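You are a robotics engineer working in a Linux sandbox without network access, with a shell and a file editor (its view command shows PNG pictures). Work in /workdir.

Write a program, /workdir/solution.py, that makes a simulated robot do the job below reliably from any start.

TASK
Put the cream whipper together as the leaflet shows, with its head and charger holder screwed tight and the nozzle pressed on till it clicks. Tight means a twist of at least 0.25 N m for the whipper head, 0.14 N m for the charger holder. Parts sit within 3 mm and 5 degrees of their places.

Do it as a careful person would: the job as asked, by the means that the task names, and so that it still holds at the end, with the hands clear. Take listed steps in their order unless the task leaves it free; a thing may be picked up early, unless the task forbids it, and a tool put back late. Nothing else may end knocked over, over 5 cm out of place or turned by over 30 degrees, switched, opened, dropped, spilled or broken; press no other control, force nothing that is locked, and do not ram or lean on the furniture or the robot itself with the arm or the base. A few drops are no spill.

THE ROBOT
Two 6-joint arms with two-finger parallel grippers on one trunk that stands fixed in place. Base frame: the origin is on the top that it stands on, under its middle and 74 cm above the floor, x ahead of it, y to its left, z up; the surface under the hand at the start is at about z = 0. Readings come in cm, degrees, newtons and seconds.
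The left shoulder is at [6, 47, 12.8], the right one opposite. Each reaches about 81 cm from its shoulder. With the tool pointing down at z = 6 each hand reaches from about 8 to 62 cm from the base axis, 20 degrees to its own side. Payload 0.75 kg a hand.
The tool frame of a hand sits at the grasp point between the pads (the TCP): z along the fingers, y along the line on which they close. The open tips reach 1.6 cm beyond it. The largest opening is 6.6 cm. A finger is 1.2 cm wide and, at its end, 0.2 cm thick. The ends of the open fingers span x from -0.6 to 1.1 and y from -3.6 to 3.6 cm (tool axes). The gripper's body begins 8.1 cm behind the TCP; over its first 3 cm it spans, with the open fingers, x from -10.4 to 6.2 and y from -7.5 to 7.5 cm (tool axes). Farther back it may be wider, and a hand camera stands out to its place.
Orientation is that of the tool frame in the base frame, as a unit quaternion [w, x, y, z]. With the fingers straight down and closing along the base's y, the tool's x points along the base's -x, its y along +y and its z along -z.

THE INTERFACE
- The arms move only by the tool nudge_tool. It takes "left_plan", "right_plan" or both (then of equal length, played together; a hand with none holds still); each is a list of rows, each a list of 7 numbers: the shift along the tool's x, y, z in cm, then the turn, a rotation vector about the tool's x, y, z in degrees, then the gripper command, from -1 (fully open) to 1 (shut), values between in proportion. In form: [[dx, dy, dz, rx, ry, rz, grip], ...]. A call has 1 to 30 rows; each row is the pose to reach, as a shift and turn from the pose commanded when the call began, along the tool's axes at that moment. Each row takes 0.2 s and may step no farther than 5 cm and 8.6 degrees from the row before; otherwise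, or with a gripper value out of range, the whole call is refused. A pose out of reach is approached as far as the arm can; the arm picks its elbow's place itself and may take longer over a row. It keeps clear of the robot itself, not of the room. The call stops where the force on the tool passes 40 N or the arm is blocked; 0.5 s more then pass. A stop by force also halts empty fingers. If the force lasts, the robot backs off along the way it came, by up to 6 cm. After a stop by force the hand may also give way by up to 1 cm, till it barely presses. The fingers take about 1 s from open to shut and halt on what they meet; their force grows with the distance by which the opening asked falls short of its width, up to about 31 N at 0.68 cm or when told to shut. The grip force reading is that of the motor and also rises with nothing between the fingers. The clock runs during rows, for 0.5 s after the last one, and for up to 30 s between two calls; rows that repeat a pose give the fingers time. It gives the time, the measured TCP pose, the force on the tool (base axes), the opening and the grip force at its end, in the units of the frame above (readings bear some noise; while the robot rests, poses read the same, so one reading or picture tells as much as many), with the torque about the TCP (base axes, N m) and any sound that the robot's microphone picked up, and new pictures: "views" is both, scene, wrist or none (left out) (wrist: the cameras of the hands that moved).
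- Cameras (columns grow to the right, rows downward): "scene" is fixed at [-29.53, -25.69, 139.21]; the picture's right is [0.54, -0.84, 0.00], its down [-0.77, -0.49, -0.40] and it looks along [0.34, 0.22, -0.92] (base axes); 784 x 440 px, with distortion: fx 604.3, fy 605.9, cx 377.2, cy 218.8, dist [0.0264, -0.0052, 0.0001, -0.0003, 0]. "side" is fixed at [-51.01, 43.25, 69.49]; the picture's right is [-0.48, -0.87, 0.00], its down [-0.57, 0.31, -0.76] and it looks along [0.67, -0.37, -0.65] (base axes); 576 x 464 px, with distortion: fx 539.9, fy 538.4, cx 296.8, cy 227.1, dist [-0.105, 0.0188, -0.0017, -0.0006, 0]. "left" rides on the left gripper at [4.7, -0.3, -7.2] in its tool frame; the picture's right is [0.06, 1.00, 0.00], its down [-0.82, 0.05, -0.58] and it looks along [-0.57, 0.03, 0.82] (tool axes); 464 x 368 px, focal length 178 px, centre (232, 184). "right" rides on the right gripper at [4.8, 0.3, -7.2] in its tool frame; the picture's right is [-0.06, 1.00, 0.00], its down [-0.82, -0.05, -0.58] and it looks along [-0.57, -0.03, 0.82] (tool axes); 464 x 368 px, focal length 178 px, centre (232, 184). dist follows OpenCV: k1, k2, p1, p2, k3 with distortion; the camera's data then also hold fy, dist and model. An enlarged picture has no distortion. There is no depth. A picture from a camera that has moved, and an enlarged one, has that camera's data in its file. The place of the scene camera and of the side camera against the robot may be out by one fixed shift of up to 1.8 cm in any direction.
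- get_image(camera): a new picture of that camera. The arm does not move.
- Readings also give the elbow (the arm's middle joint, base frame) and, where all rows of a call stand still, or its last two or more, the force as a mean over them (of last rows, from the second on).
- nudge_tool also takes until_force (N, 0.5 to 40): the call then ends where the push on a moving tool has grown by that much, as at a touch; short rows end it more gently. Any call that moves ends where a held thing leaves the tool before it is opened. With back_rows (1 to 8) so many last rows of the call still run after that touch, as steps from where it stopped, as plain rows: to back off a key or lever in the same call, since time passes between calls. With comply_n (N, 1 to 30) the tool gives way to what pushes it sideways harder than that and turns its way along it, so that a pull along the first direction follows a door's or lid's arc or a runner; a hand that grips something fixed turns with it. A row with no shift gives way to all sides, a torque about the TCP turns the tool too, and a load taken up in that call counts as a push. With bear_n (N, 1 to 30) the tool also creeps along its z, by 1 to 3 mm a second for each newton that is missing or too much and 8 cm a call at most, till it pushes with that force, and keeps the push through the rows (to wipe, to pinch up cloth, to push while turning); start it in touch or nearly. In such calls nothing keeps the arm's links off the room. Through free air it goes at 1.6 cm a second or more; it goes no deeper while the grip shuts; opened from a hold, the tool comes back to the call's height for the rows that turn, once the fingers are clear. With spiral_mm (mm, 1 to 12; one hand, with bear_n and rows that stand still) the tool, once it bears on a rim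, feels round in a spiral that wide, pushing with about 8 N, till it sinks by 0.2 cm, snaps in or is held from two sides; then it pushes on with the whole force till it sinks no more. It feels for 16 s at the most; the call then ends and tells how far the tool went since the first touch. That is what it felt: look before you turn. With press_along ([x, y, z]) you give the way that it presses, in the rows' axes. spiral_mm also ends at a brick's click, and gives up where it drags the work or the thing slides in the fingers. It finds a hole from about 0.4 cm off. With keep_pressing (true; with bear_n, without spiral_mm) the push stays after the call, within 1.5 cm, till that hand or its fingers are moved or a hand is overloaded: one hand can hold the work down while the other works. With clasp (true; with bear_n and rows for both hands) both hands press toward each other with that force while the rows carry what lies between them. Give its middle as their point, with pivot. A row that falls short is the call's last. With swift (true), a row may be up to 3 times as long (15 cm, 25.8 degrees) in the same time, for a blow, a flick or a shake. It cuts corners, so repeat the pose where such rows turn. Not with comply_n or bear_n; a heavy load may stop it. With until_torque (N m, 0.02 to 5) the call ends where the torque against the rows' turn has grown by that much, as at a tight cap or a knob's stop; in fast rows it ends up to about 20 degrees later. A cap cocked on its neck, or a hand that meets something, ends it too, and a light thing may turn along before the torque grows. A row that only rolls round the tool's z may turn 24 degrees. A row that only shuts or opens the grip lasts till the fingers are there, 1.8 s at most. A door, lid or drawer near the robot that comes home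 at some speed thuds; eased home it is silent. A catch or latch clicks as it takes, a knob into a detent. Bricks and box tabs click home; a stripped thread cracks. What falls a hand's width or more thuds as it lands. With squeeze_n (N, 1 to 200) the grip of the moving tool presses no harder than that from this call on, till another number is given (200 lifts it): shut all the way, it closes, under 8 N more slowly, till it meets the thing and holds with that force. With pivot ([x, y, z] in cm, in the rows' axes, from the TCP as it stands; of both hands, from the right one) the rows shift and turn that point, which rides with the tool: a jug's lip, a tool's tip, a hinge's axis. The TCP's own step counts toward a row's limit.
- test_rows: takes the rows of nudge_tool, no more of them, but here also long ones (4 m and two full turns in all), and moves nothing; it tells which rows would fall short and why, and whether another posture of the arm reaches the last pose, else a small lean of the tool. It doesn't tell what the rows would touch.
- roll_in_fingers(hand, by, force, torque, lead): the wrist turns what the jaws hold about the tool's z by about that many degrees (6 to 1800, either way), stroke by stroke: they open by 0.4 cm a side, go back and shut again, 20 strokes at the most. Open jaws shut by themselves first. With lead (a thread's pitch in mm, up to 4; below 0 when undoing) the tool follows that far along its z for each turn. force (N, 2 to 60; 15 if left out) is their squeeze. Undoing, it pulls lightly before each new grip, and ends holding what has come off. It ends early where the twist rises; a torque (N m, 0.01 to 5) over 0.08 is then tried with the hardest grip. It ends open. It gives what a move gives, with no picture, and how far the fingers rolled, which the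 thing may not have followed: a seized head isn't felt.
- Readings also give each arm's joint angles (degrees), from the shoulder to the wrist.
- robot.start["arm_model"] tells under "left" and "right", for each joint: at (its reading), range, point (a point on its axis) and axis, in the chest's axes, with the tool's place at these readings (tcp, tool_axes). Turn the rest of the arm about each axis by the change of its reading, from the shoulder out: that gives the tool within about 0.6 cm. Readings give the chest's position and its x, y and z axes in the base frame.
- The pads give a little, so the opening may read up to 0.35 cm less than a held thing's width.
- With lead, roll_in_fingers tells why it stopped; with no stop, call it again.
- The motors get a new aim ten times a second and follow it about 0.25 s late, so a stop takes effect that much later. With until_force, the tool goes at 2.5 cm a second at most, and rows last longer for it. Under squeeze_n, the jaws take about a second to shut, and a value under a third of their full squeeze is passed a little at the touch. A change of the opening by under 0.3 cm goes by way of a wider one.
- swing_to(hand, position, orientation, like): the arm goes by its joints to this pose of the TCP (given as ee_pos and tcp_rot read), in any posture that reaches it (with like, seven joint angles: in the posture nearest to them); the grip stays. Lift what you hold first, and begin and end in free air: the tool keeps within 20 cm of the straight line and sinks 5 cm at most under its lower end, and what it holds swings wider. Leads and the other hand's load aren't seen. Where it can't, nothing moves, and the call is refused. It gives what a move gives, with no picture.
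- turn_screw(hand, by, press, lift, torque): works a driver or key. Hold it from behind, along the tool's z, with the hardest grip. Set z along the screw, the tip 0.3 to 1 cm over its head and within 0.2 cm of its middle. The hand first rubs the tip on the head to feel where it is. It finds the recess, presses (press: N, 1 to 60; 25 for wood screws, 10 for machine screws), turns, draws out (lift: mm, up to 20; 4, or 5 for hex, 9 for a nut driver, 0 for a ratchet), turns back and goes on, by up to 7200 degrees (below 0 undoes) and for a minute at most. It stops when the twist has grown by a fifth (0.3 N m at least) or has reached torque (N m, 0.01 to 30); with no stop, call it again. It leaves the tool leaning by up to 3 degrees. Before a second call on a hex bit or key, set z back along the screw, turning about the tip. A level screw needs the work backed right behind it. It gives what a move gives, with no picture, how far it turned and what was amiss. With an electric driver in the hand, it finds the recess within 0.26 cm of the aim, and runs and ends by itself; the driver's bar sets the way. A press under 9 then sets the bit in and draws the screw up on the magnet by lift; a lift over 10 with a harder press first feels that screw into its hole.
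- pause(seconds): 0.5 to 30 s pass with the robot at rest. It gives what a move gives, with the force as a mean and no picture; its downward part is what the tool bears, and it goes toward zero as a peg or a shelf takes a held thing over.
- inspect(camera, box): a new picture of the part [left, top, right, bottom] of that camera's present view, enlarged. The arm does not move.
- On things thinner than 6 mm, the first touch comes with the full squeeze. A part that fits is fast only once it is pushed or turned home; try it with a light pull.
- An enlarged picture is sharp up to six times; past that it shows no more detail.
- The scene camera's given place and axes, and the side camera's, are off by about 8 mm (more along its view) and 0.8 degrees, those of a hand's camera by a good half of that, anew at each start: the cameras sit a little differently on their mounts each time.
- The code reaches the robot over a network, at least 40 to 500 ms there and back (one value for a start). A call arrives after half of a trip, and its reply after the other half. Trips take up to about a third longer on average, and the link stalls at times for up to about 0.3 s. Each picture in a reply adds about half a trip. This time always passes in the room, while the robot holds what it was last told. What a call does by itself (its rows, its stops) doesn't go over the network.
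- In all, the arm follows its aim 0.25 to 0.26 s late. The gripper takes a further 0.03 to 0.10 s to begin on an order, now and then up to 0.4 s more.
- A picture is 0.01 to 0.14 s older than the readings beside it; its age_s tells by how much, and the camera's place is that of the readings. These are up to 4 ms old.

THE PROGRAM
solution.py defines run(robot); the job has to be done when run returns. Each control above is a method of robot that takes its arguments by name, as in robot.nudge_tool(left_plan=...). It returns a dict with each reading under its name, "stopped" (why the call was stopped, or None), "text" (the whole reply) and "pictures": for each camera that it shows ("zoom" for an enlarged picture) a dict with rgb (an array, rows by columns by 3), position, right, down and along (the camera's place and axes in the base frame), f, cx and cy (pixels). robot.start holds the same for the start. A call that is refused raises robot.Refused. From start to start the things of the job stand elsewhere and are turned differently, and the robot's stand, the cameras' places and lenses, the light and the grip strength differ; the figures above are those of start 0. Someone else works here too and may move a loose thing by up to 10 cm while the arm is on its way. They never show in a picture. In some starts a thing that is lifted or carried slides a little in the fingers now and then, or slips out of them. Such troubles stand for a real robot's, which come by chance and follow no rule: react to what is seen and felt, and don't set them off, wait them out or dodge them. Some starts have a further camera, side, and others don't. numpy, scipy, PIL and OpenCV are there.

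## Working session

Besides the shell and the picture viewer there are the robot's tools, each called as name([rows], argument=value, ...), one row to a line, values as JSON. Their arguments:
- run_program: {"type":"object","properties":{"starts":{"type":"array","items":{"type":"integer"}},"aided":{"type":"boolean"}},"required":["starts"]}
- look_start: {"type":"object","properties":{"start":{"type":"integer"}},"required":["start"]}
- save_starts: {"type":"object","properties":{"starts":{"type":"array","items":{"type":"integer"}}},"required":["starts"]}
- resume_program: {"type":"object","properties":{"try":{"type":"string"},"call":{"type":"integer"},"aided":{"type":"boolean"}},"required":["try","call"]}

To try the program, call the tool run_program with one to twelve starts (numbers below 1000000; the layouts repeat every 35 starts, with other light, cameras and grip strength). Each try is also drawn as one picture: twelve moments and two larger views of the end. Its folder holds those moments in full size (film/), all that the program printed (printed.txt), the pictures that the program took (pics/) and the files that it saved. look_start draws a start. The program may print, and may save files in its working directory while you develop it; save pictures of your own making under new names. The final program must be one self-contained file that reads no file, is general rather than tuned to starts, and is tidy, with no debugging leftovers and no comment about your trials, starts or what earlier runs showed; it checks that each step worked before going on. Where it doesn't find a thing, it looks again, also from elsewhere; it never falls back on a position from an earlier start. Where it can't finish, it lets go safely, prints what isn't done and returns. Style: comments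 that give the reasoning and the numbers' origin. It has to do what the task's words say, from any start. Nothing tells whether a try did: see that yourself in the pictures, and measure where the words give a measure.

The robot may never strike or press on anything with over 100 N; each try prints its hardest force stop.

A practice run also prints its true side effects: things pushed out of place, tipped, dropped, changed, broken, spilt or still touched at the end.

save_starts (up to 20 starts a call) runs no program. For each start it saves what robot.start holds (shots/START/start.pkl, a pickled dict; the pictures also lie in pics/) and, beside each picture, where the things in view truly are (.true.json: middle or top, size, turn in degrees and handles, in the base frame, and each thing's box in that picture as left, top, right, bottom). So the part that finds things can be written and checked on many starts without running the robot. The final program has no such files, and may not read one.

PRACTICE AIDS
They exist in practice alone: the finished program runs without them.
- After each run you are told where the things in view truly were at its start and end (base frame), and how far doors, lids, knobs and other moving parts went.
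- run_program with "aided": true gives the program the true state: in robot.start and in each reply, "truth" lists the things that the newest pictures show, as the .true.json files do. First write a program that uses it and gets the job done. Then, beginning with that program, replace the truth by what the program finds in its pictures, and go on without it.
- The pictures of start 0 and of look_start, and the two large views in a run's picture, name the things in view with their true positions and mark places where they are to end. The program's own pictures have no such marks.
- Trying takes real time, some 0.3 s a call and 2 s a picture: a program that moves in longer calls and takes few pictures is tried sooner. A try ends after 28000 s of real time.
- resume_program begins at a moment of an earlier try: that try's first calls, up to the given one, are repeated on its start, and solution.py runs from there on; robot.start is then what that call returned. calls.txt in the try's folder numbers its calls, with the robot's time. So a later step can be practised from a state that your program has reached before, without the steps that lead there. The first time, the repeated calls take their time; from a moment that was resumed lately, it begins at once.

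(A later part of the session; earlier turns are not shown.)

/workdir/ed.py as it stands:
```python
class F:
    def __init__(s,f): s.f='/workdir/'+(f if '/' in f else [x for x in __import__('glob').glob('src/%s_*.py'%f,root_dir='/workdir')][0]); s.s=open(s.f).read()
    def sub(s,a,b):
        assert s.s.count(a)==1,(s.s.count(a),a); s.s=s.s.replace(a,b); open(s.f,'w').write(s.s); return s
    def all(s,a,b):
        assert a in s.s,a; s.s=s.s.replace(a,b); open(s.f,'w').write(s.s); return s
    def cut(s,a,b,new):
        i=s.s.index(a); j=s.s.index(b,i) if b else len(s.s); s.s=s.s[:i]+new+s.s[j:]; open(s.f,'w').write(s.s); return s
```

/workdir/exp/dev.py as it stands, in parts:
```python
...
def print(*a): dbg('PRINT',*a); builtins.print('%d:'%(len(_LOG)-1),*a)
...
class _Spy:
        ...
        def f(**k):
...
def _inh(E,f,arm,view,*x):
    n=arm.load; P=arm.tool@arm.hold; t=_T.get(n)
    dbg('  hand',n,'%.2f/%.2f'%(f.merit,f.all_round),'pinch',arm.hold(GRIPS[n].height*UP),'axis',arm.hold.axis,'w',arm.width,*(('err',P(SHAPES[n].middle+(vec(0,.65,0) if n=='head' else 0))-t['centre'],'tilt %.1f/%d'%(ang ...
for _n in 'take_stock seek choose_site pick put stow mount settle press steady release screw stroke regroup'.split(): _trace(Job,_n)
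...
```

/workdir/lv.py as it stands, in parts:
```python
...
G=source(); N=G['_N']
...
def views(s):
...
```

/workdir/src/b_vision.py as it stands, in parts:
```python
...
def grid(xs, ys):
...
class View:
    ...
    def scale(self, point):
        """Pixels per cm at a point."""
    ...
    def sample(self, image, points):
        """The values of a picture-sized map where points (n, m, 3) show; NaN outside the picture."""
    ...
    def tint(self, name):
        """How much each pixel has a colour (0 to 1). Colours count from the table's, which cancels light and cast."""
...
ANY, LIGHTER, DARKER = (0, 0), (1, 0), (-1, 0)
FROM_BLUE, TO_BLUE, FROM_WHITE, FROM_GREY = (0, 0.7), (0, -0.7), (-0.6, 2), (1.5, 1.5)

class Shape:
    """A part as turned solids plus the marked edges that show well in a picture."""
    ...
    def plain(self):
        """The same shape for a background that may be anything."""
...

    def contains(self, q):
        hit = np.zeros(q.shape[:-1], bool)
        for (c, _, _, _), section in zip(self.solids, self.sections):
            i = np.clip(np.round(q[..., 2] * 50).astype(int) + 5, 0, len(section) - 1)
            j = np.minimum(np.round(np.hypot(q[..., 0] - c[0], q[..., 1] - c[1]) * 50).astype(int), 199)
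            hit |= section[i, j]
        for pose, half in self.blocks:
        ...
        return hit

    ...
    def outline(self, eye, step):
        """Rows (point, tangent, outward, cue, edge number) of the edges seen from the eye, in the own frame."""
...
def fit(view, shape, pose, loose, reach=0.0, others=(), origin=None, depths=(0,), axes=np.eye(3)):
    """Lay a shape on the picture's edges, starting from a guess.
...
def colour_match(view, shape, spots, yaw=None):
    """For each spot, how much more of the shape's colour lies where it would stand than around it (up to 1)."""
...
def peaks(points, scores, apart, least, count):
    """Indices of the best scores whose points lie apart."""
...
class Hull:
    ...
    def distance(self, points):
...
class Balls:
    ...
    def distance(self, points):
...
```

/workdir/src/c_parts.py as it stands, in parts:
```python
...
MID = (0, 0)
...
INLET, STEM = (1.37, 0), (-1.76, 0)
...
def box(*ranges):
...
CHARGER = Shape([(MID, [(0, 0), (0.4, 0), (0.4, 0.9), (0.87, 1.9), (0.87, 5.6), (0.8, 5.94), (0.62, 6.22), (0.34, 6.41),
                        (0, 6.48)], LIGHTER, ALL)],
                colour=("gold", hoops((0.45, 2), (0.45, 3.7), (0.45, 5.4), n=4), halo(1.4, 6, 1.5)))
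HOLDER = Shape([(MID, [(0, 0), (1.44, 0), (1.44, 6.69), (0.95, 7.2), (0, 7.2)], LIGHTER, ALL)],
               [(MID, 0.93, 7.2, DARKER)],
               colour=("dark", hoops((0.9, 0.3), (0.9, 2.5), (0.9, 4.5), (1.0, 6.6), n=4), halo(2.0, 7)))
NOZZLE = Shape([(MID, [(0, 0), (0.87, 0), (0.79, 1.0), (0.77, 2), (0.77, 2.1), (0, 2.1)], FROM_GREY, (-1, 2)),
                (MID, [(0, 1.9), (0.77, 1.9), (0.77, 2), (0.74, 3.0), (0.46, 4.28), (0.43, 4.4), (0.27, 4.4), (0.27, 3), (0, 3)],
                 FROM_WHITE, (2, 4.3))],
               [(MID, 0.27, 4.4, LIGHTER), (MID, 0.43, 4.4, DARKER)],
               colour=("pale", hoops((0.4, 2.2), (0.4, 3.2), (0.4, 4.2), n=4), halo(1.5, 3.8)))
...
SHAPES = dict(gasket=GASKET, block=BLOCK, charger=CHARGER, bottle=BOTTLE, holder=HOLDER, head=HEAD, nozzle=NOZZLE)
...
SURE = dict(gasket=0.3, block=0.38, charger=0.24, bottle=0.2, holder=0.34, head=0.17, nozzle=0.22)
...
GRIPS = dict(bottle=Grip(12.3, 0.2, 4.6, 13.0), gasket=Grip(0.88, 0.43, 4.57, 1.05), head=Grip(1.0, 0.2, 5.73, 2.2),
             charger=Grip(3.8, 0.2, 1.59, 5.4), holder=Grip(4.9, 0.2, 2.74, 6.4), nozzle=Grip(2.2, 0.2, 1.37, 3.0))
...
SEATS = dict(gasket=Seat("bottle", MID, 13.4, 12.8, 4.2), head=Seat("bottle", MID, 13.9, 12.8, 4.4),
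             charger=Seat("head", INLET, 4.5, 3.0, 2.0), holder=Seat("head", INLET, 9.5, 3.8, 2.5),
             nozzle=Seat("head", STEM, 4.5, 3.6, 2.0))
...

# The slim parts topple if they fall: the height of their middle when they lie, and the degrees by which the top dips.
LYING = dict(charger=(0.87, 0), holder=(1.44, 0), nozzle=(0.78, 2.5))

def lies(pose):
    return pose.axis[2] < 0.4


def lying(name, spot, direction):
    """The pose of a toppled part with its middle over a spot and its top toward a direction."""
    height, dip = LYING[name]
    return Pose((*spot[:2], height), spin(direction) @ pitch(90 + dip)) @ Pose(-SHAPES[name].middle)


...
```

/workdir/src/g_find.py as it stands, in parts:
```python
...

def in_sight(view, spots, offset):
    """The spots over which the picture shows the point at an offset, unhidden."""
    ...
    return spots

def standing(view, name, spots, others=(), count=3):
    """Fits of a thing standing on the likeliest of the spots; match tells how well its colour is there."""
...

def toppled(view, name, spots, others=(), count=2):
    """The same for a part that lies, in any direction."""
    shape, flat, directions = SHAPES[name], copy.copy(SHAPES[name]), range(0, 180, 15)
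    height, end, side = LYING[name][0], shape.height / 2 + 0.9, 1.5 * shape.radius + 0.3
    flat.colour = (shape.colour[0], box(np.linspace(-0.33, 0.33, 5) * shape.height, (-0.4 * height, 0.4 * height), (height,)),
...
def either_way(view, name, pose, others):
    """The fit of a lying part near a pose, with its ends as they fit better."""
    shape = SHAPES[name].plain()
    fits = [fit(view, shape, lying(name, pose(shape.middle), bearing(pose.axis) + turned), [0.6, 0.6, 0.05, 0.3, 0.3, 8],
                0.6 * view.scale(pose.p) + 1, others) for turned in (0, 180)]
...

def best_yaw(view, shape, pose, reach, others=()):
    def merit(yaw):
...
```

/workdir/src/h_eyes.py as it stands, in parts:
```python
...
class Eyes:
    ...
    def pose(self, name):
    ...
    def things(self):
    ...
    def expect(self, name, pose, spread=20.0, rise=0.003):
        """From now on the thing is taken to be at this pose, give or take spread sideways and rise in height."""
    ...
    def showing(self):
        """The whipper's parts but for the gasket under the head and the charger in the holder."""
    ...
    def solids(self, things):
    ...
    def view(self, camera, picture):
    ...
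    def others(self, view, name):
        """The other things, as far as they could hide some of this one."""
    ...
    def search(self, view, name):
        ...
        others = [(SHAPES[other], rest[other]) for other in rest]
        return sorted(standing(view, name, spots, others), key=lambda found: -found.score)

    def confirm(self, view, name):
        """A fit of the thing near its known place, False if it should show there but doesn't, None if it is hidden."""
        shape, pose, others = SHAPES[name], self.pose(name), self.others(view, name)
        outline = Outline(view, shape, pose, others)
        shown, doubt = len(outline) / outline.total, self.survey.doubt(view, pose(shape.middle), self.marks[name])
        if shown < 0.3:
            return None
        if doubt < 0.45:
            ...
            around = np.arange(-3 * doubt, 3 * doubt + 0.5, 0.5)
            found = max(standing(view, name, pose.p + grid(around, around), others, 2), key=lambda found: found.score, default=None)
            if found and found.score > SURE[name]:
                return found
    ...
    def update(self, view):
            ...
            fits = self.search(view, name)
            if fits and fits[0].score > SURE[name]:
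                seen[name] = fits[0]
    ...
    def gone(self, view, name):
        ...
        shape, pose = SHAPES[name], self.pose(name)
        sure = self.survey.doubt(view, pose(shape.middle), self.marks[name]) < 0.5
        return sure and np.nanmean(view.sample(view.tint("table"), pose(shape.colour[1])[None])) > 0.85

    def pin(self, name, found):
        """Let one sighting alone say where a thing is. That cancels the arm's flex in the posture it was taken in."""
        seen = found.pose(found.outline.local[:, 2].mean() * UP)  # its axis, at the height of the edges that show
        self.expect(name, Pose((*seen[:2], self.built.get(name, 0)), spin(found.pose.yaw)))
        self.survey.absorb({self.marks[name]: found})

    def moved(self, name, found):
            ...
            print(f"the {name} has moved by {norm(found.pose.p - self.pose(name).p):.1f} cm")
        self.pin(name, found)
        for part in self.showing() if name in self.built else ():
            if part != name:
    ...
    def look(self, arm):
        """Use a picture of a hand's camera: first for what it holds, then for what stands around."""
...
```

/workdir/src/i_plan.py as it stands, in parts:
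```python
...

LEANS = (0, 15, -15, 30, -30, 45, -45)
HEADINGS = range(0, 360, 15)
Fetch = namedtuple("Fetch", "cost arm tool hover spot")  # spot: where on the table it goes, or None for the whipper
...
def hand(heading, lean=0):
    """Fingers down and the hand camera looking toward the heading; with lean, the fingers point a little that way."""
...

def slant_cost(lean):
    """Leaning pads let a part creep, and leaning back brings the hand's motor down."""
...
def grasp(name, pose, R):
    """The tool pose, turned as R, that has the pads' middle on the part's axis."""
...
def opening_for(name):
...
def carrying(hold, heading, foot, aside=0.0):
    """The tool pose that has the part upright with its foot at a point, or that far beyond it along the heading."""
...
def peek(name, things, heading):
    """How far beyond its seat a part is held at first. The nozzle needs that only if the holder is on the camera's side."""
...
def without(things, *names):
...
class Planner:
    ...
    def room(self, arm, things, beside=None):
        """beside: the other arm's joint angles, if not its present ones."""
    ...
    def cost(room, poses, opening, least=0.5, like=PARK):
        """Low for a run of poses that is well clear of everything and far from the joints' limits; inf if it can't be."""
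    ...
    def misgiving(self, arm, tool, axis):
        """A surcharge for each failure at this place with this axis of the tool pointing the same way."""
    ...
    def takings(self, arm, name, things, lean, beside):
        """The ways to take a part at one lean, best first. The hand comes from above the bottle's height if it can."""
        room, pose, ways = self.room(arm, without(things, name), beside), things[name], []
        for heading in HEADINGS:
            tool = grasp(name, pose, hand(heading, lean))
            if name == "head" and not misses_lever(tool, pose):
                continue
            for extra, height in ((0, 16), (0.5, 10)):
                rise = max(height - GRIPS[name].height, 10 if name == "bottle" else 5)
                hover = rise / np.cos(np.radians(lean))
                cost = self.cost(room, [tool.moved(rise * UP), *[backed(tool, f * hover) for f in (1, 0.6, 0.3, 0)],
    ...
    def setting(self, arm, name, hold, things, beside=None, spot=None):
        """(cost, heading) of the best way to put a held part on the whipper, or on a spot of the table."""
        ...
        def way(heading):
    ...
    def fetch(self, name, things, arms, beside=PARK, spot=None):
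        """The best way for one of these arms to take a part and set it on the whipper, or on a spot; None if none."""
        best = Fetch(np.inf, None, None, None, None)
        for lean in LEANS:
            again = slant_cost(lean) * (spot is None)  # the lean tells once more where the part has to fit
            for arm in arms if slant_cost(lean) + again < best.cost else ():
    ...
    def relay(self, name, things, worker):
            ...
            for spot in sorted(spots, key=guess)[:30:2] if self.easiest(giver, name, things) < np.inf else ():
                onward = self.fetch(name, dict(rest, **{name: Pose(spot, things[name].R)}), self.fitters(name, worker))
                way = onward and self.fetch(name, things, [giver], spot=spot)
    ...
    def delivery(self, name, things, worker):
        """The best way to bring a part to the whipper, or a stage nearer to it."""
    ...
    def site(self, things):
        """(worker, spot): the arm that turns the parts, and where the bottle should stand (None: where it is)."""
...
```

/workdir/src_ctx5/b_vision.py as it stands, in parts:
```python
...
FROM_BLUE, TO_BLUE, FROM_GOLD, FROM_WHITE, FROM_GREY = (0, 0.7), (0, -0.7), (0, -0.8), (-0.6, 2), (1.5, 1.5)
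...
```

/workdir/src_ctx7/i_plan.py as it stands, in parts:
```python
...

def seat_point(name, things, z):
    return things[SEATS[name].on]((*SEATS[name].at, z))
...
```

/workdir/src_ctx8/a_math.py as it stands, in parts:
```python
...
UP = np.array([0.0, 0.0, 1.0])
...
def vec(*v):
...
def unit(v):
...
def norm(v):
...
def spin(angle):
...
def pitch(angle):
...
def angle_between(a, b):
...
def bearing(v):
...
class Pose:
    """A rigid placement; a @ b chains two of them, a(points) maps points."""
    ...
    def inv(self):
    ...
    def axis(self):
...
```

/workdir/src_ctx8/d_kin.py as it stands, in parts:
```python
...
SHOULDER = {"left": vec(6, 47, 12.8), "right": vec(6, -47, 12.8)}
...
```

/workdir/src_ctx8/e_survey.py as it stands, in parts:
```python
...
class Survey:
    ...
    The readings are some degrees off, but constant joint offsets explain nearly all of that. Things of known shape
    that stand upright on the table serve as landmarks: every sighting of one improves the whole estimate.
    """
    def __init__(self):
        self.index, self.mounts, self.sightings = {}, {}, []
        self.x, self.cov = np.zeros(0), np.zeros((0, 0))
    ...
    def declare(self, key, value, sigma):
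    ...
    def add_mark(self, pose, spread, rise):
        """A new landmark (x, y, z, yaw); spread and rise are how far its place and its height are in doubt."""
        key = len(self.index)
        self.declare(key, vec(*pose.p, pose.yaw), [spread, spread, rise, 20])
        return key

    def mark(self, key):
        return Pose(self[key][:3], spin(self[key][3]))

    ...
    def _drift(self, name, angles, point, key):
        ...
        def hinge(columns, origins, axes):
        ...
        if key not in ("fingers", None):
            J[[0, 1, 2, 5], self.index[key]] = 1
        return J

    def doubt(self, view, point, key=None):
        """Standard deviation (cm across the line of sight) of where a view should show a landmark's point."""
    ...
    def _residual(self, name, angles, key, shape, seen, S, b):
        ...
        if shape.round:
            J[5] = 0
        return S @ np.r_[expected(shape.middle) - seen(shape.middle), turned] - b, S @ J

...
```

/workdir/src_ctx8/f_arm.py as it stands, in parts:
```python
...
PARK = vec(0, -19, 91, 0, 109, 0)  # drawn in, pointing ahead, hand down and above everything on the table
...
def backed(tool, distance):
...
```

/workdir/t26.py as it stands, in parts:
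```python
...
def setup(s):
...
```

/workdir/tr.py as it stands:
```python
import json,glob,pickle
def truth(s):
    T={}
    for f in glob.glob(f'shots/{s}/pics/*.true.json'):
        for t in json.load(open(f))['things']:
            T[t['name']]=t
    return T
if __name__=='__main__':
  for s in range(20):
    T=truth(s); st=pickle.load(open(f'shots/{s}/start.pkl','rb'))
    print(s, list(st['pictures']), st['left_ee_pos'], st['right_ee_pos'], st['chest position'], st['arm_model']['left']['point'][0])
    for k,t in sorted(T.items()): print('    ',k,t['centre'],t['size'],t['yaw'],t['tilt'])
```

View /workdir/v/m.png

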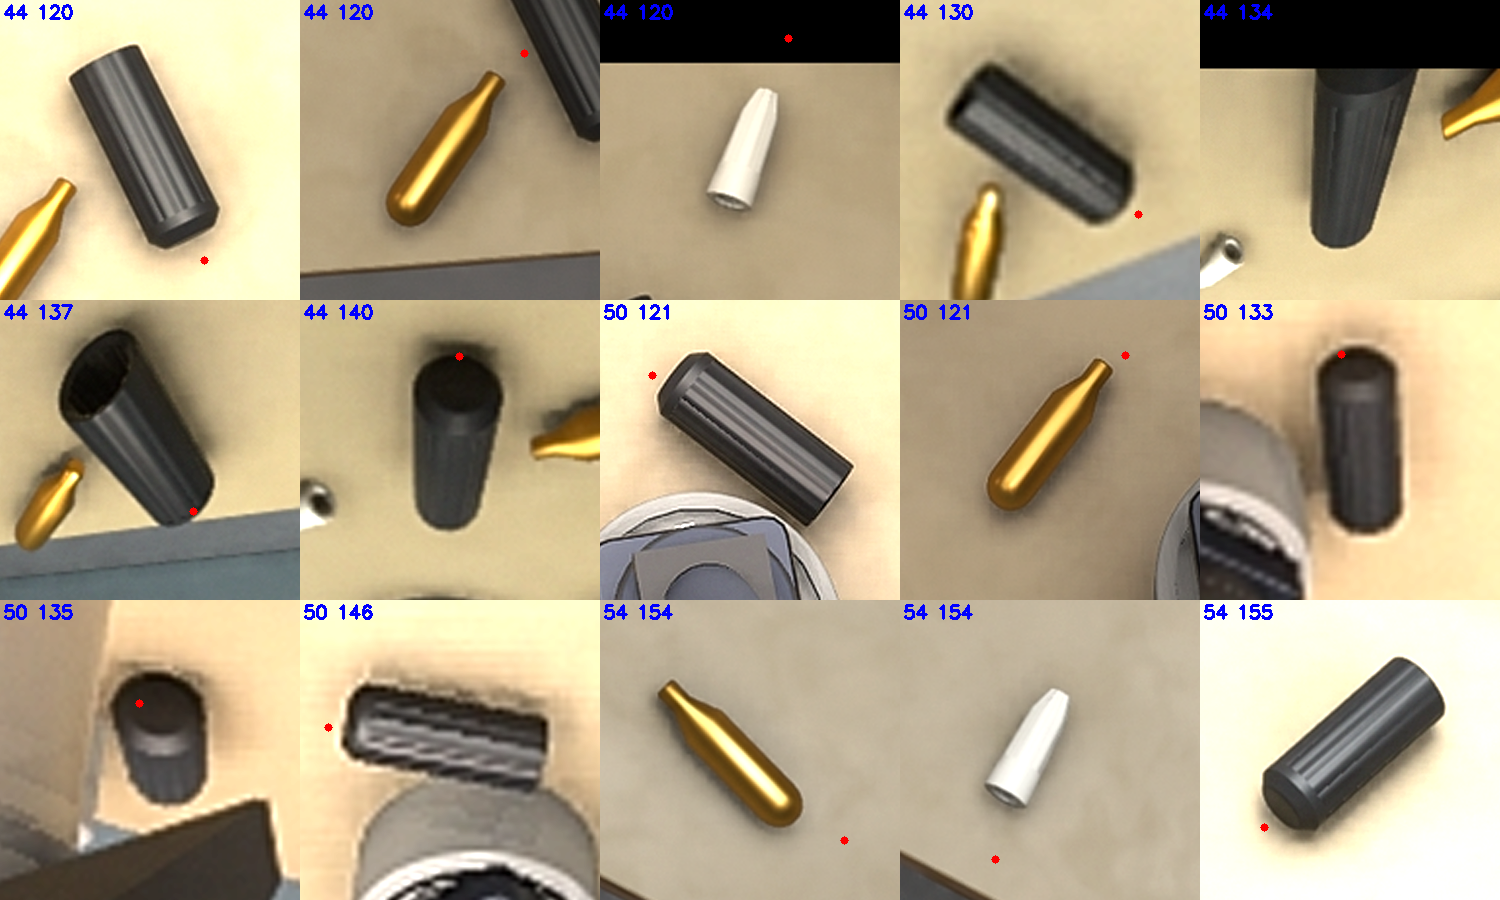

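```bash
cd /workdir && cat > e4.py <<'E'
from ed import F
c=F('c')
c.cut('# The slim parts topple if','def lies(','''# The slim parts topple if they fall: the height of their middle when they lie, the degrees by which the top dips,
# and how they then look.
Lying = namedtuple("Lying", "height dip shape")
LYING = dict(charger=Lying(0.87, 0, CHARGER.bare(FROM_GOLD)), holder=Lying(1.44, 0, HOLDER.bare(LIGHTER)),
             nozzle=Lying(0.78, 2.5, NOZZLE.bare(FROM_WHITE)))


''')
c.sub("    height, dip = LYING[name]\n    return Pose((*spot[:2], height), spin(direction) @ pitch(90 + dip)) @ Pose(-SHAPES[name].middle)",
      "    height, dip, shape = LYING[name]\n    return Pose((*spot[:2], height), spin(direction) @ pitch(90 + dip)) @ Pose(-shape.middle)")
b=F('b')
b.sub("FROM_BLUE, TO_BLUE, FROM_WHITE, FROM_GREY = (0, 0.7), (0, -0.7), (-0.6, 2), (1.5, 1.5)","FROM_BLUE, TO_BLUE, FROM_WHITE, FROM_GREY, FROM_GOLD = (0, 0.7), (0, -0.7), (-0.6, 2), (1.5, 1.5), (0.3, -0.7)")
b.sub('''    def contains(self, q):''','''    def bare(self, cue):
        """Its outline alone, with one cue all round."""
        return Shape([(c[:2], profile, cue, (-1, 99)) for c, profile, _, _ in self.solids], colour=self.colour)

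    def contains(self, q):''')
g=F('g')
g.sub("    shape = SHAPES[name].plain()\n","    shape = LYING[name].shape\n")
g.all("LYING[name][0]","LYING[name].height")
E
python3 e4.py; cat > t56.py <<'E'
from lv import *
import collections
S=collections.defaultdict(list); TRUE={}
V=[(s,i,cam,v,T) for s in (36,38,42,44,50,54) for i,cam,E,v,T in views(s)]
for s,i,cam,v,T in V:
    for n in G['LYING']:
        if n not in T: continue
        t=T[n]; c=np.array(t['centre']); mid=G['SHAPES'][n].middle
        if not len(G['in_sight'](v,c[None],0*c)): continue
        d=v.pose.p-c; el=np.degrees(np.arcsin(d[2]/np.linalg.norm(d)))
        kind=cam if cam[0]=='s' else 'steep' if el>55 else 'flat'
        a=G['toppled'](v,n,G['SPOTS'],(),3); b=G['standing'](v,n,G['SPOTS'],(),3)
        near=lambda f:np.linalg.norm((f.pose(mid)-c)[:2])<3.5
        ta=max([f for f in a if near(f)],key=lambda f:f.score,default=None); fa=max([f.score for f in a if not near(f)],default=0); tb=max([f.score for f in b if near(f)],default=0)
        if t['tilt']>80:
            dd=G['wrap'](G['bearing'](ta.pose.axis)-t['yaw']-90) if ta else 99
            if ta and cam=='sceneZ' and ta.lead>.08: TRUE.setdefault((s,n),abs(dd)>90)
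            S[n,kind,'L'].append((s,ta.score if ta else 0,tb,fa,dd,ta.lead if ta else 0))
        else: S[n,kind,'S'].append((s,ta.score if ta else 0,tb,fa))
print(TRUE)
for k in sorted(S):
    if k[2]=='L':
        print(*k,' '.join('%.2f/%.2f(%d%s%.2f)'%(a,b,G['wrap'](dd,180),'+' if (abs(dd)>90)==TRUE.get((s,k[0])) else '!',l) for s,a,b,f,dd,l in S[k][:12]).replace('0.','.'),'F%.2f'%max(x[3] for x in S[k]))
    else: print(*k,' '.join('%.2f/%.2f'%(a,b) for s,a,b,f in S[k][:14]).replace('0.','.'),'F%.2f'%max(x[3] for x in S[k]))
E
python3 t56.py 2>&1 | tail -40
```

```text
{(36, 'holder'): True, (38, 'nozzle'): False, (38, 'holder'): False, (42, 'holder'): True, (42, 'nozzle'): False, (44, 'charger'): True, (44, 'holder'): False, (44, 'nozzle'): False, (50, 'nozzle'): True, (50, 'charger'): True, (50, 'holder'): False, (54, 'charger'): False, (54, 'nozzle'): True, (54, 'holder'): False}
charger flat L .34/.09(3+.16) .44/.35(3+.16) .54/.00(3+.33) .62/.03(4+.36) .30/.00(4+.13) .31/.00(4+.15) .64/.06(2+.31) .61/.00(2+.08) .51/.00(1+.24) .48/.00(0+.16) .00/.00(-81+.00) .61/.00(0+.06) F0.13
charger flat S .46/.79 .00/.55 .00/.00 .00/.00 .00/.00 .37/.76 .67/.76 .42/.84 .00/.89 .51/.69 .66/.73 .65/.77 .00/.64 .00/.60 F0.54
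charger scene L .51/.36(2+.28) .51/.36(2+.28) .41/.18(0+.17) .42/.19(1+.17) .32/.12(-2+.27) .32/.13(-2+.27) F0.08
charger scene S .15/.52 .15/.52 .08/.62 .07/.62 .12/.63 .12/.63 F0.00
charger sceneZ L .70/.36(3+.44) .71/.52(3+.44) .71/.49(3+.44) .65/.20(1+.46) .64/.20(1+.46) .60/.12(-2+.31) .58/.11(-2+.31) F0.00
charger sceneZ S .18/.66 .18/.65 .07/.51 .16/.71 .16/.71 .13/.69 F0.00
charger side L .50/.21(3+.20) .27/.00(-1+.04) .52/.04(0+.22) F0.00
charger side S .11/.29 .41/.71 .00/.58 F0.54
charger sideZ L .67/.27(3+.35) .66/.24(3+.37) .68/.25(3+.37) .49/.00(2+.35) .51/.02(1+.46) .29/.02(-4+.14) .58/.04(-1+.36) .60/.04(-1+.33) F0.06
charger sideZ S .11/.38 .11/.38 .42/.84 .43/.84 .00/.80 F0.68
charger steep L .43/.12(2+.32) .48/.12(0+.38) F0.00
charger steep S .28/.59 .06/.67 .30/.75 .07/.71 F0.00
holder flat L .16/.05(-48!.01) .49/.00(0!.03) .38/.00(0!.02) .20/.02(22!.01) .22/.00(-35+.13) .43/.02(0+.24) .18/.00(-4+.02) .27/.09(-54!.02) .00/.00(-81!.00) .45/.00(0+.01) .48/.06(-1!.45) .00/.00(-81+.00) F0.38
holder scene L .66/.13(-1+.03) .66/.13(-1+.03) .54/.20(0+.05) .53/.19(0+.04) .88/.13(0+.13) .88/.14(0+.13) .88/.21(0+.10) .87/.21(0+.11) .73/.18(-1+.02) .72/.18(-1+.02) .85/.14(0+.04) .85/.14(0+.04) F0.38
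holder sceneZ L .66/.11(0+.14) .66/.11(0+.15) .57/.15(0+.16) .54/.14(0+.13) .84/.09(0+.16) .84/.10(0+.17) .86/.10(0+.17) .85/.10(0+.18) .85/.11(0+.18) .69/.13(0+.14) .69/.14(0+.14) .76/.07(0+.14) F0.21
holder side L .24/.00(64!.00) .57/.18(0+.34) .80/.03(0+.04) .29/.00(2!.01) .69/.13(0+.05) .81/.21(0!.00) F0.23
holder sideZ L .22/.06(0+.03) .19/.06(-2!.00) .27/.14(0!.08) .12/.14(-5+.07) .74/.02(0+.11) .70/.02(0+.11) .18/.02(-6!.01) .18/.00(-5!.02) .17/.00(-6!.01) .82/.11(0+.06) .72/.11(0+.41) .72/.12(0+.40) F0.28
holder steep L .62/.10(0+.05) .29/.08(0!.03) .67/.00(-1+.15) .30/.11(0!.04) .53/.00(0+.06) .91/.25(0+.12) .74/.10(0+.14) .81/.10(0+.10) .74/.06(0+.13) .72/.19(0+.15) F0.31
nozzle flat L .24/.00(-63!.02) .21/.00(-61!.15) .40/.00(0+.11) .69/.07(-1+.27) .53/.00(-2+.25) .20/.00(-35+.09) .15/.00(77!.11) .23/.00(-5!.04) .46/.00(0+.19) .35/.00(0+.11) .45/.00(1+.10) .61/.00(-2+.24) F0.42
nozzle flat S .20/.33 .13/.29 .14/.54 .00/.34 .13/.37 .00/.44 F0.39
nozzle scene L .70/.28(0+.16) .70/.28(0+.17) .66/.25(-1+.29) .66/.25(-1+.29) .64/.31(0+.21) .64/.31(0+.22) .56/.22(-7+.09) .58/.22(-7+.10) .47/.27(-2+.11) .48/.27(-2+.13) F0.23
nozzle scene S .00/.29 .00/.28 F0.28
nozzle sceneZ L .66/.20(0+.29) .56/.11(0+.11) .67/.23(0+.32) .67/.20(0+.31) .58/.21(0+.27) .61/.25(0+.28) .61/.21(0+.28) .68/.21(-7+.24) .46/.28(-1+.19) .32/.29(-1+.06) F0.22
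nozzle sceneZ S .08/.56 F0.12
nozzle side L .64/.13(0+.06) .62/.21(-1+.11) .63/.15(0+.04) .60/.28(-6+.07) .49/.05(0+.19) F0.27
nozzle side S .22/.47 F0.19
nozzle sideZ L .69/.09(0+.30) .35/.14(-8+.16) .66/.18(-1+.25) .66/.18(-1+.26) .58/.10(0+.25) .66/.09(0+.37) .66/.10(0+.31) .65/.27(-7+.24) .59/.28(-7+.18) .63/.26(-7+.19) .42/.04(-1+.16) .46/.06(0+.19) F0.27
nozzle sideZ S .29/.65 F0.14
nozzle steep L .59/.16(0+.20) .45/.28(0+.16) .58/.16(0+.27) .61/.12(-1+.15) .73/.25(0+.20) .63/.13(-2+.24) .53/.09(-8+.23) .71/.13(-7+.20) .64/.09(-2+.23) F0.27
nozzle steep S .14/.42 .00/.18 F0.25
```

```bash
cd /workdir && cat t44.py; cat > e5.py <<'E'
from ed import F
e=F('e')
e.sub("self.index, self.mounts, self.sightings = {}, {}, []","self.index, self.mounts, self.attitudes, self.sightings = {}, {}, {}, []")
e.sub('''        """A new landmark (x, y, z, yaw); spread and rise are how far its place and its height are in doubt."""
        key = len(self.index)
        self.declare(key, vec(*pose.p, pose.yaw), [spread, spread, rise, 20])
''','''        """A new landmark (x, y, z, turn about z); spread and rise are how far its place and its height are in doubt."""
        key = len(self.index)
        self.declare(key, vec(*pose.p, 0), [spread, spread, rise, 20])
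        self.attitudes[key] = pose.R
''')
e.sub("return Pose(self[key][:3], spin(self[key][3]))","return Pose(self[key][:3], spin(self[key][3]) @ self.attitudes[key])")
e.sub("""            J[[0, 1, 2, 5], self.index[key]] = 1
""","""            J[:3, self.index[key][:3]] = np.eye(3)
            hinge(self.index[key][3:], self.mark(key).p, -UP[None])
""")
e.sub("            J[5] = 0\n","            J[3:] -= np.outer(seen.axis, seen.axis @ J[3:])\n")
e.sub("that stand upright on the table serve","that rest on the table serve")
c=F('c')
c.sub('''def seat_point(name, things, z):''','''def resting(name, pose, z=0.0):
    """The nearest pose in which a part can rest: lying, or upright with its foot at height z."""
    if lies(pose):
        return lying(name, pose(SHAPES[name].middle), bearing(pose.axis))
    return Pose((*pose.p[:2], z), spin(pose.yaw))


def seat_point(name, things, z):''')
g=F('g')
g.cut('def toppled(view','def best_yaw','''def steep(view, points):
    """Whether a view looks down on these points by over 50 degrees. In a flatter one, lying looks much like standing."""
    return unit(view.pose.p - points)[..., 2] > 0.77


def toppled(view, name, spots, others=(), count=2):
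    """The same for a part that lies, in any direction and either way round."""
    height, _, shape = LYING[name]
    flat, end, side = copy.copy(shape), shape.height / 2 + 0.9, 1.5 * shape.radius + 0.3
    flat.colour = (shape.colour[0], box(np.linspace(-0.33, 0.33, 5) * shape.height, (-0.4 * height, 0.4 * height), (height,)),
                   np.r_[box((-end, end), (-0.5, 0.5), (height,)), box((-end / 2, 0, end / 2), (-side, side), (height,))])
    tinted = view.sample(view.tint(shape.colour[0]), (spots + height * UP)[:, None])[:, 0] > 0.4
    spots, directions = in_sight(view, spots[tinted & steep(view, spots)], height * UP), range(0, 180, 15)
    matches = np.array([colour_match(view, flat, spots, direction) for direction in directions])
    match, fits = matches.max(0), []
    for i in peaks(spots, match, 3.0, max(0.2, 0.5 * match.max(initial=0)), count):
        ways = [fit(view, shape, lying(name, spots[i], directions[matches[:, i].argmax()] + turned), [0.6, 0.6, 0.05, 0.3, 0.3, 8],
                    0.6 * view.scale(spots[i]) + 1, others) for turned in (0, 180)]
        fits.append(max(ways, key=lambda found: found.merit))
        fits[-1].match = match[i]
    return fits


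def sure(name, found):
    """Whether a find counts. Look-alikes of lying parts score up to 0.38, and their ends need 6 pixels a cm to tell."""
    if lies(found.pose):
        return found.score > 0.42 and found.view.scale(found.pose.p) > 6
    return found.score > SURE[name]


''')
h=F('h')
h.sub("""        return sorted(standing(view, name, spots, others), key=lambda found: -found.score)""","""        fits = standing(view, name, spots, others)
        if name in LYING and (name in self.upset or name in self.marks):
            fits += toppled(view, name, spots[spots[:, 2] == 0], others)
        return sorted(fits, key=lambda found: -found.score)""")
h.sub("""        shape, pose, others = SHAPES[name], self.pose(name), self.others(view, name)
""","""        pose, others = self.pose(name), self.others(view, name)
        shape, find = (LYING[name].shape, toppled) if lies(pose) else (SHAPES[name], standing)
""")
h.sub("        if shown < 0.3:\n            return None","        if shown < 0.3 or lies(pose) and not steep(view, pose.p):\n            return None")
h.sub("""            found = max(standing(view, name, pose.p + grid(around, around), others, 2), key=lambda found: found.score, default=None)
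            if found and found.score > SURE[name]:""","""            spots = grid(around, around) + (*pose(shape.middle)[:2], self.built.get(name, 0))
            found = max(find(view, name, spots, others, 2), key=lambda found: found.score, default=None)
            if found and sure(name, found):""")
h.sub("            if fits and fits[0].score > SURE[name]:","            if fits and sure(name, fits[0]):")
h.sub("""        sure = self.survey.doubt(view, pose(shape.middle), self.marks[name]) < 0.5
        return sure and""","""        known = self.survey.doubt(view, pose(shape.middle), self.marks[name]) < 0.5
        return known and""")
h.sub("""        seen = found.pose(found.outline.local[:, 2].mean() * UP)  # its axis, at the height of the edges that show
        self.expect(name, Pose((*seen[:2], self.built.get(name, 0)), spin(found.pose.yaw)))
""","""        seen = found.outline.local[:, 2].mean() * UP  # its axis, at the height of the edges that show
        pose = resting(name, found.pose, self.built.get(name, 0))
        self.expect(name, pose.moved((found.pose(seen) - pose(seen)) * (1, 1, 0)))
""")
h.sub("""        self.pin(name, found)
        for part in self.showing() if""","""        if lies(found.pose):
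            print(f"the {name} lies on its side")
        self.pin(name, found)
        for part in self.showing() if""")
i=F('i')
i.sub("HEADINGS = range(0, 360, 15)","""STEEP_LEANS = (-38, -45, 52, -55, 60)  # a lying part is taken aslant too, so that the hand shares the quarter turn
HEADINGS = range(0, 360, 15)""")
i.sub('''        for heading in HEADINGS:
            tool = grasp(name, pose, hand(heading, lean))
            if name''','''        for R in [pose.R @ hand(180 * (lean < 0), lean)] if lies(pose) else [hand(heading, lean) for heading in HEADINGS]:
            tool = grasp(name, pose, R)
            if name''')
i.sub('''                rise = max(height - GRIPS[name].height, 10 if name == "bottle" else 5)
                hover = rise / np.cos(np.radians(lean))''','''                rise = max(height - GRIPS[name].height, 10 if name == "bottle" else 5)
                hover = rise / -tool.axis[2]''')
i.sub("        for lean in LEANS:\n            again","        for lean in leans(things[name]):\n            again")
i.sub("        for lean in LEANS:\n            if slant_cost","        for lean in leans(things[name]):\n            if slant_cost")
i.cut("LEANS = (0, 15","HEADINGS = range","")
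i.sub('''def slant_cost(lean):''','''def leans(pose):
    """The angles to a part's axis at which it may be held. A lying one needs a quarter turn, about half of it before."""
    return (-38, -45, 52, -55, 60) if lies(pose) else (0, 15, -15, 30, -30, 45, -45)


def slant_cost(lean):''')
i.sub("dict(rest, **{name: Pose(spot, things[name].R)})","dict(rest, **{name: Pose(spot, spin(things[name].yaw))})")
E
python3 e5.py; sed -n 1,25p src/i_plan.py
```

```text
from t26 import *
for s in map(int,sys.argv[1:]):
    P,T=setup(s); t=time.process_time()
    w,spot=P.site(T); o='%d %s %s r%.0f'%(s,w.side,None if spot is None else spot[:2],norm(((T['bottle'].p if spot is None else spot)-SHOULDER[w.side])[:2]))
    if spot is not None: T['bottle']=Pose(spot)
    t1=time.process_time()
    for n in SEATS:
        y=P.delivery(n,T,w); o+=' | %s %s%.1f/%.0f %s'%(n[:2],y.arm.side[0],y.cost,angle_between(y.tool.axis,-UP),'' if y.spot is None else y.spot[:2])
        del T[n]
        if n=='head': T[n]=Pose(T['bottle'].p+12*UP,spin(bearing(T['bottle'].p-SHOULDER[w.side])))
        if n=='holder': T[n]=T['head']@Pose((*INLET,3.8))
    print(o,'%.0fs %.0fs'%(t1-t,time.process_time()-t1),flush=True)


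# ---------------------------------------------------------------- choosing how to do it

HEADINGS = range(0, 360, 15)
Fetch = namedtuple("Fetch", "cost arm tool hover spot")  # spot: where on the table it goes, or None for the whipper
# What it costs to stand a part on the table and take it anew. The charger stands on its neck and tips easily.
DETOUR = dict(gasket=2.0, head=1.2, charger=5.0, holder=2.0, nozzle=1.2)


def hand(heading, lean=0):
    """Fingers down and the hand camera looking toward the heading; with lean, the fingers point a little that way."""
    return spin(heading) @ pitch(180 - lean)


def leans(pose):
    """The angles to a part's axis at which it may be held. A lying one needs a quarter turn, about half of it before."""
    return (-38, -45, 52, -55, 60) if lies(pose) else (0, 15, -15, 30, -30, 45, -45)


def slant_cost(lean):
    """Leaning pads let a part creep, and leaning back brings the hand's motor down."""
    return (lean / 28) ** 2 + 0.3 * (lean < 0)
```

```bash
cd /workdir && cat t26.py | head -30; cat > t57.py <<'E'
from t26 import *
rng=np.random.default_rng(0)
for s in map(int,sys.argv[1:]):
    P,T=setup(s); w,spot=P.site(T)
    if spot is not None: T['bottle']=Pose(spot)
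    del T['gasket']; T['head']=Pose(T['bottle'].p+12*UP,spin(rng.uniform(0,360))); o='%d %s:'%(s,w.side)
    for n in ('charger','holder','nozzle'):
        p0=T.pop(n).p; o+=' | '+n[:3]
        for k in range(4):
            while 1:
                p=p0+rng.random()*(T['bottle'].p-p0)+rng.normal(size=3)*(8 if n=='nozzle' else 4)*vec(1,1,0); pose=lying(n,p,rng.uniform(0,360))
                if min(so.distance(po.inv()(pose(np.linspace(0,1,5)[:,None]*2*SHAPES[n].middle))).min() for so,po in P.eyes.solids(T))>SHAPES[n].radius: break
            TT=dict(T,**{n:pose}); t=time.process_time()
            try: y=P.delivery(n,TT,w); o+=' %s%.0f%s'%(y.arm.side[0],y.cost,'' if y.spot is None else 's')
            except Mishap:
                ok=[a.side[0] for a in P.arms.values() if any(P.cost(P.room(a,without(TT,n),PARK),[backed(grasp(n,pose,hand(bearing(pose.axis)+h,l)),d) for d in (10,5,2,0)],opening_for(n))<99 for h in (0,180) for l in (0,15,-15,30,-30))]
                o+=' X'+''.join(ok)
        if n=='holder': T[n]=T['head']@Pose((*INLET,3.8))
    print(o,flush=True)
E
(python3 t57.py 0 1 2 3 4 5 6 7 > /tmp/a.txt 2>&1 & python3 t57.py 8 9 10 11 12 13 14 15 > /tmp/b.txt 2>&1; wait); cat /tmp/a.txt /tmp/b.txt
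```

```text
from dv import *
from tr import truth
NAMES={'whipper bottle':'bottle','whipper gasket':'gasket','whipper head':'head','gas charger':'charger','charger holder':'holder','whipper nozzle':'nozzle','charger block':'block'}
class FR:
    def __init__(s,start): s.start=start
def setup(s):
    L=LOG(s); T={}
    for e in L:
        for t in e[1].get('truth',[]): T[t['name']]=t
    for n,t in truth(s).items(): T.setdefault(n,t)
    S=Survey(); r=FR(L[0][1]); arms={h:Arm(r,h,S) for h in SHOULDER}
    E=Eyes(r,S,arms)
    if 'leaflet' in T: E.leaflet.pose=tpose(T['leaflet'])
    for h in arms: S.x[S.index[h,'joints']]=0; S.x[S.index[h,'foot']]=0; arms[h].angles=PARK.copy()
    return Planner(arms,E),{NAMES[n]:tpose(t) for n,t in T.items() if n in NAMES}
if __name__=='__main__':
  for s in range(20):
    t=time.process_time(); P,T=setup(s); t1=time.process_time()
    out=[]
    for h,a in P.arms.items():
        c,hd=P.screwing(a,without(T,'gasket','head')); out.append('%s r%.0f %.1f'%(h[0],norm((T['bottle'].p-SHOULDER[h])[:2]),c))
    for n in SEATS:
        o=n[:2]+':'
        for h,a in P.arms.items():
            w=[(w.cost,l) for l in LEANS for w in P.takings(a,n,T,l,PARK)[:1]]
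            o+='%s%.1f/%d '%(h[0],*min(w)) if w else ''
        out.append(o)
    print(s,' | '.join(out),'%.1f %.1f'%(t1-t,time.process_time()-t1))
0 left: | cha X X X l10 | hol X l7s Xlr r6s | noz Xl X Xl Xl
1 left: | cha r6 r6 r7 l5 | hol Xl l6s l5s l8s | noz X r11s X X
2 left: | cha X X r6 Xlr | hol X r6 Xr X | noz l7s l7s Xr X
3 right: | cha l9 X l11 l7 | hol X r7 X Xr | noz Xl Xr r7s r9s
4 left: | cha X Xl r8 X | hol Xl l8s l7s l9s | noz X l6s X Xl
5 right: | cha l6 l8 X X | hol r6 r6 r8 X | noz Xr X r7s X
6 right: | cha Xlr r7 Xlr l10s | hol r7s r9s r5s l7s | noz Xlr l7s r6s Xlr
7 left: | cha X Xlr Xlr X | hol l7 X l8s l7s | noz Xl Xlr Xl l7s
8 right: | cha r8 r9 l6 X | hol Xr X Xr Xr | noz r7s r11 Xr r6s
9 left: | cha Xl X Xl Xl | hol l5s l5s l7s l6s | noz X Xl l9s r7s
10 right: | cha Xlr r9 Xr Xlr | hol r8s X Xlr r5s | noz Xr Xr l7s r8s
11 right: | cha Xlr r11 Xlr Xlr | hol r5s r5s r5s r6s | noz r10s Xlr Xlr Xlr
12 left: | cha Xlr Xlr l11 X | hol Xl Xlr l6s r6s | noz l11 X X Xl
13 left: | cha r9 l8 r10 Xlr | hol X X X X | noz Xl Xlr l11s Xr
14 right: | cha X r10 X X | hol r7 l7s Xr X | noz Xl l8s X l10s
15 left: | cha l6 Xlr Xl l6 | hol Xlr l9s Xr r7s | noz X Xlr Xlr Xlr
```

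```bash
cd /workdir && cat > e6.py <<'E'
from ed import F
i=F('i')
i.cut('def leans(pose):','def slant_cost','''def leans(pose):
    """The angles to a part's axis at which it may be held.

    A lying one needs a quarter turn, for which the hand leans toward its foot. Failing that, it is held crosswise and
    laid down the right way round first.
    """
    return (-38, -45, 52, -55, 60, 90, -90, -72, 72, -110, 110, -130) if lies(pose) else (0, 15, -15, 30, -30, 45, -45)


def crosswise(hold):
    return hold.axis[2] > -0.4


def footing(name, hold):
    """What a held part is set down on: its foot, or if it is held crosswise, the place under its middle."""
    return hold @ lying(name, MID, 0).inv() if crosswise(hold) else hold


''')
i.cut('        def way(heading):\n            if spot is not None:','    def fetch(self','''        def way(heading):
            if spot is not None:
                poses = [carrying(footing(name, hold), heading, spot + z * UP) for z in (10, 5, 0)]
            else:
                seat = SEATS[name]
                poses = [carrying(hold, heading, seat_point(name, things, z), aside)
                         for z, aside in ((seat.over + 3, peek(name, things, heading)), (seat.over + 1, 0), (seat.rest, 0))]
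            cost = self.cost(room, poses + [backed(poses[-1], 6)], opening_for(name)) + self.misgiving(arm, poses[-1], 1)
            if crosswise(hold):  # with its top toward the shoulder, the hand can next lean outward
                cost += angle_between((poses[-1] @ hold).axis, (SHOULDER[arm.side] - poses[-1].p) * (1, 1, 0)) / 30
            return cost, heading

        return (np.inf, 0) if crosswise(hold) and spot is None else min(way(heading) for heading in HEADINGS)

''')
E
python3 e6.py; cat > t57.py <<'E'
from t26 import *
rng=np.random.default_rng(0)
for s in map(int,sys.argv[1:]):
    P,T=setup(s); w,spot=P.site(T)
    if spot is not None: T['bottle']=Pose(spot)
    del T['gasket']; T['head']=Pose(T['bottle'].p+12*UP,spin(rng.uniform(0,360))); o='%d %s:'%(s,w.side); tm=0
    for n in ('charger','holder','nozzle'):
        p0=T.pop(n).p; o+=' | '+n[:3]
        for k in range(4):
            while 1:
                p=p0+rng.random()*(T['bottle'].p-p0)+rng.normal(size=3)*(8 if n=='nozzle' else 4)*vec(1,1,0); pose=lying(n,p,rng.uniform(0,360))
                if min(so.distance(po.inv()(pose(np.linspace(0,1,5)[:,None]*2*SHAPES[n].middle))).min() for so,po in P.eyes.solids(T))>SHAPES[n].radius: break
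            TT=dict(T,**{n:pose}); o+=' '
            for r in range(3):
                t=time.process_time()
                try: y=P.delivery(n,TT,w)
                except Mishap:
                    d=sorted((round(float(so.distance(po.inv()(pose(SHAPES[n].middle)))),1),k) for k,(so,po) in zip([*T,*'FFFFFFFFFFF'],P.eyes.solids(T)))[0]
                    o+='X(%s%.0f,r%.0f)'%(d[1][:2],d[0],min(norm((pose.p-v)[:2]) for v in SHOULDER.values())); break
                finally: tm=max(tm,time.process_time()-t)
                hold=y.tool.inv()@TT[n]
                if not crosswise(hold): o+='%s%s'%(y.arm.side[0],'' if y.spot is None else 's'); break
                c,h=P.setting(y.arm,n,hold,without(TT,n),PARK,y.spot); TT[n]=resting(n,carrying(footing(n,hold),h,y.spot)@hold); o+='B'
        if n=='holder': T[n]=T['head']@Pose((*INLET,3.8))
    print(o,'%.0fs'%tm,flush=True)
E
(python3 t57.py 0 1 2 3 4 5 6 7 > /tmp/a.txt 2>&1 & python3 t57.py 8 9 10 11 12 13 14 15 > /tmp/b.txt 2>&1; wait); cat /tmp/a.txt /tmp/b.txt
```

```text
Still running in the background as job /tmp/bash_jobs.1000/d124745348da (pid 4877).
```

```bash
cat /tmp/a.txt /tmp/b.txt
```

```text
0 left: | cha X(bl2,r18) X(bl4,r20) X(bl4,r16) l | hol X(F3,r34) ls BBB rs | noz BBB X(bl3,r28) BBB BBB 5s
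1 left: | cha r r r l | hol BBB ls ls ls | noz X(F3,r43) BBB X(F2,r41) X(F3,r38) 4s
2 left: | cha X(bo6,r42) X(ho3,r40) r Bl | hol X(F7,r47) r BBB X(F5,r41) | noz ls ls BBB X(F3,r46) 8s
3 right: | cha l X(bo5,r38) l l | hol X(bo3,r46) r X(bo6,r39) BBB | noz X(bo4,r43) X(F5,r36) rs rs 3s
4 left: | cha X(no2,r38) X(bo7,r45) r X(bo2,r49) | hol BBB ls ls ls | noz X(bo4,r48) ls X(bo3,r45) BBB 4s
5 right: | cha l l X(no4,r44) X(F2,r39) | hol r r r X(F3,r45) | noz BBB X(bo2,r41) rs X(bo3,r44) 4s
6 right: | cha BBB r BBB ls | hol rs BBB rs ls | noz BBB ls rs BBB 4s
7 left: | cha X(bo7,r45) BBB Bl X(bo7,r44) | hol l X(bo2,r35) ls ls | noz Bls X(bo4,r44) Bls ls 7s
8 right: | cha r r l X(bo3,r37) | hol BBB X(F2,r30) Brs BBB | noz rs r BBB rs 4s
9 left: | cha BBB X(bo4,r43) BBB Bl | hol ls ls ls ls | noz X(F5,r39) BBB ls rs 4s
10 right: | cha BBB r BBB BBB | hol rs X(bo3,r25) BBB rs | noz X(F6,r15) BBB ls rs 4s
11 right: | cha Br r BBB BBB | hol rs rs rs rs | noz rs BBB BBB BBB 5s
12 left: | cha BBB BBB l X(ho2,r44) | hol BBB BBB ls rs | noz l X(F5,r16) X(bo1,r22) BBB 12s
13 left: | cha r l r Bl | hol X(F4,r47) X(bo5,r44) X(bo6,r43) X(no6,r46) | noz X(bo3,r39) BBB ls BBB 9s
14 right: | cha X(ho1,r45) r X(bo5,r37) X(ho1,r42) | hol r ls X(F5,r39) X(bo4,r34) | noz Br ls X(bo2,r47) ls 6s
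15 left: | cha l BBB BBB l | hol BBB ls BBB rs | noz X(bo3,r44) BBB Brs BBB 4s
```

```bash
cd /workdir && cat > t58.py <<'E'
from t26 import *
P,T=setup(6); a=P.arms['right']
P.eyes.obstacles=lambda th:[]
for n in ('charger','nozzle'):
  for r in (24,30,36,42,48,54,60):
    o='%s r%d '%(n[:3],r)
    for d in range(0,181,15):
        pose=lying(n,SHOULDER['right']+vec(r,0,0),180+d)
        w=[(w.cost,l) for l in (-38,-45,52,-55,60) for w in P.takings(a,n,{n:pose},l,PARK)]
        o+=('%3.0f/%-3d'%min(w) if w else '   -   ')
    print(o)
E
python3 t58.py
```

```text
cha r24    -     3/-38  3/-38  3/-38  3/-38  3/-38  3/-38  3/-38  3/-38  3/-38  4/52   4/52   3/52 
cha r30    -     3/-38  3/-38  3/-38  3/-38  3/-38  3/-38  3/-38  4/-38  3/-38  4/52   4/52   3/52 
cha r36    -     3/-38  3/-38  3/-38  3/-38  3/-38  3/-38  3/-38  4/-38  3/-38  4/52   4/52   4/52 
cha r42    -     4/-38  3/-38  3/-38  3/-38  3/-38  3/-38  4/-38  4/-38  4/52   5/60   5/60   5/60 
cha r48    -     4/-38  3/-38  3/-38  3/-38  3/-38  3/-38  4/-45  5/-55   -      -      -      -   
cha r54   5/-55  4/-38  3/-38  3/-38  3/-38  3/-38  4/-45   -      -      -      -      -      -   
cha r60   4/-55  4/-38  3/-38  3/-38  3/-38  3/-38   -      -      -      -      -      -      -   
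noz r24    -     3/-45  3/-38  3/-38  3/-38  3/-38  3/-38  3/-38  4/-38  3/-38  4/52   4/52   3/52 
noz r30    -     4/-45  3/-38  3/-38  3/-38  3/-38  3/-38  3/-38  4/-38  3/-38  4/52   4/52   4/52 
noz r36    -     4/-45  3/-38  3/-38  3/-38  3/-38  3/-38  4/-38  4/-38  4/-45  4/52   4/52   4/52 
noz r42    -     4/-38  3/-38  3/-38  3/-38  3/-38  3/-38  4/-38  4/-45  4/52   5/60    -      -   
noz r48    -     4/-38  3/-38  3/-38  3/-38  3/-38  4/-38  4/52   6/60    -      -      -      -   
noz r54   5/-55  4/-38  3/-38  3/-38  3/-38  3/-38  5/52    -      -      -      -      -      -   
noz r60   5/-55  4/-38  3/-38  3/-38  3/-38  4/-45   -      -      -      -      -      -      -   
```

```bash
cd /workdir && cat > e7.py <<'E'
from ed import F
i=F('i')
i.cut("            if crosswise(hold):  # with its top","            return cost, heading","""            if crosswise(hold) and cost < np.inf:  # what counts is whether it can then be taken aslant
                onward = self.takings(arm, name, {**things, name: resting(name, poses[-1] @ hold)}, -38, beside)
                cost += onward[0].cost if onward else 20
""")
E
python3 e7.py; (timeout 280 python3 t57.py 0 1 6 9 > /tmp/a.txt 2>&1 & timeout 280 python3 t57.py 10 11 12 15 > /tmp/b.txt 2>&1; wait); cat /tmp/a.txt /tmp/b.txt
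```

```text
0 left: | cha X(bl2,r18) X(bl4,r20) X(bl4,r16) l | hol X(F3,r34) ls Brs rs | noz Brs X(bl3,r28) BBrs Brs 7s
1 left: | cha r r r l | hol Bls ls ls ls | noz X(F3,r43) rs X(F2,r41) X(F3,r38) 3s
6 right: | cha Br r Br r | hol rs rs ls ls | noz ls rs ls Brs 5s
9 left: | cha l X(bo4,r36) l l | hol Bls Bls X(bo2,r35) X(bo6,r30) | noz BBls ls rs Bls 4s
10 right: | cha r X(bo3,r30) Bls Br | hol Brs Brs ls X(bo4,r25) | noz rs rs X(bo6,r22) Brs 5s
11 right: | cha BBr r Br X(bo4,r31) | hol X(bo5,r12) Brs Brs Brs | noz Brs Brs r r 7s
12 left: | cha X(no3,r24) Brs Brs Brs | hol ls rs ls ls | noz Bls ls rs Bls 5s
```

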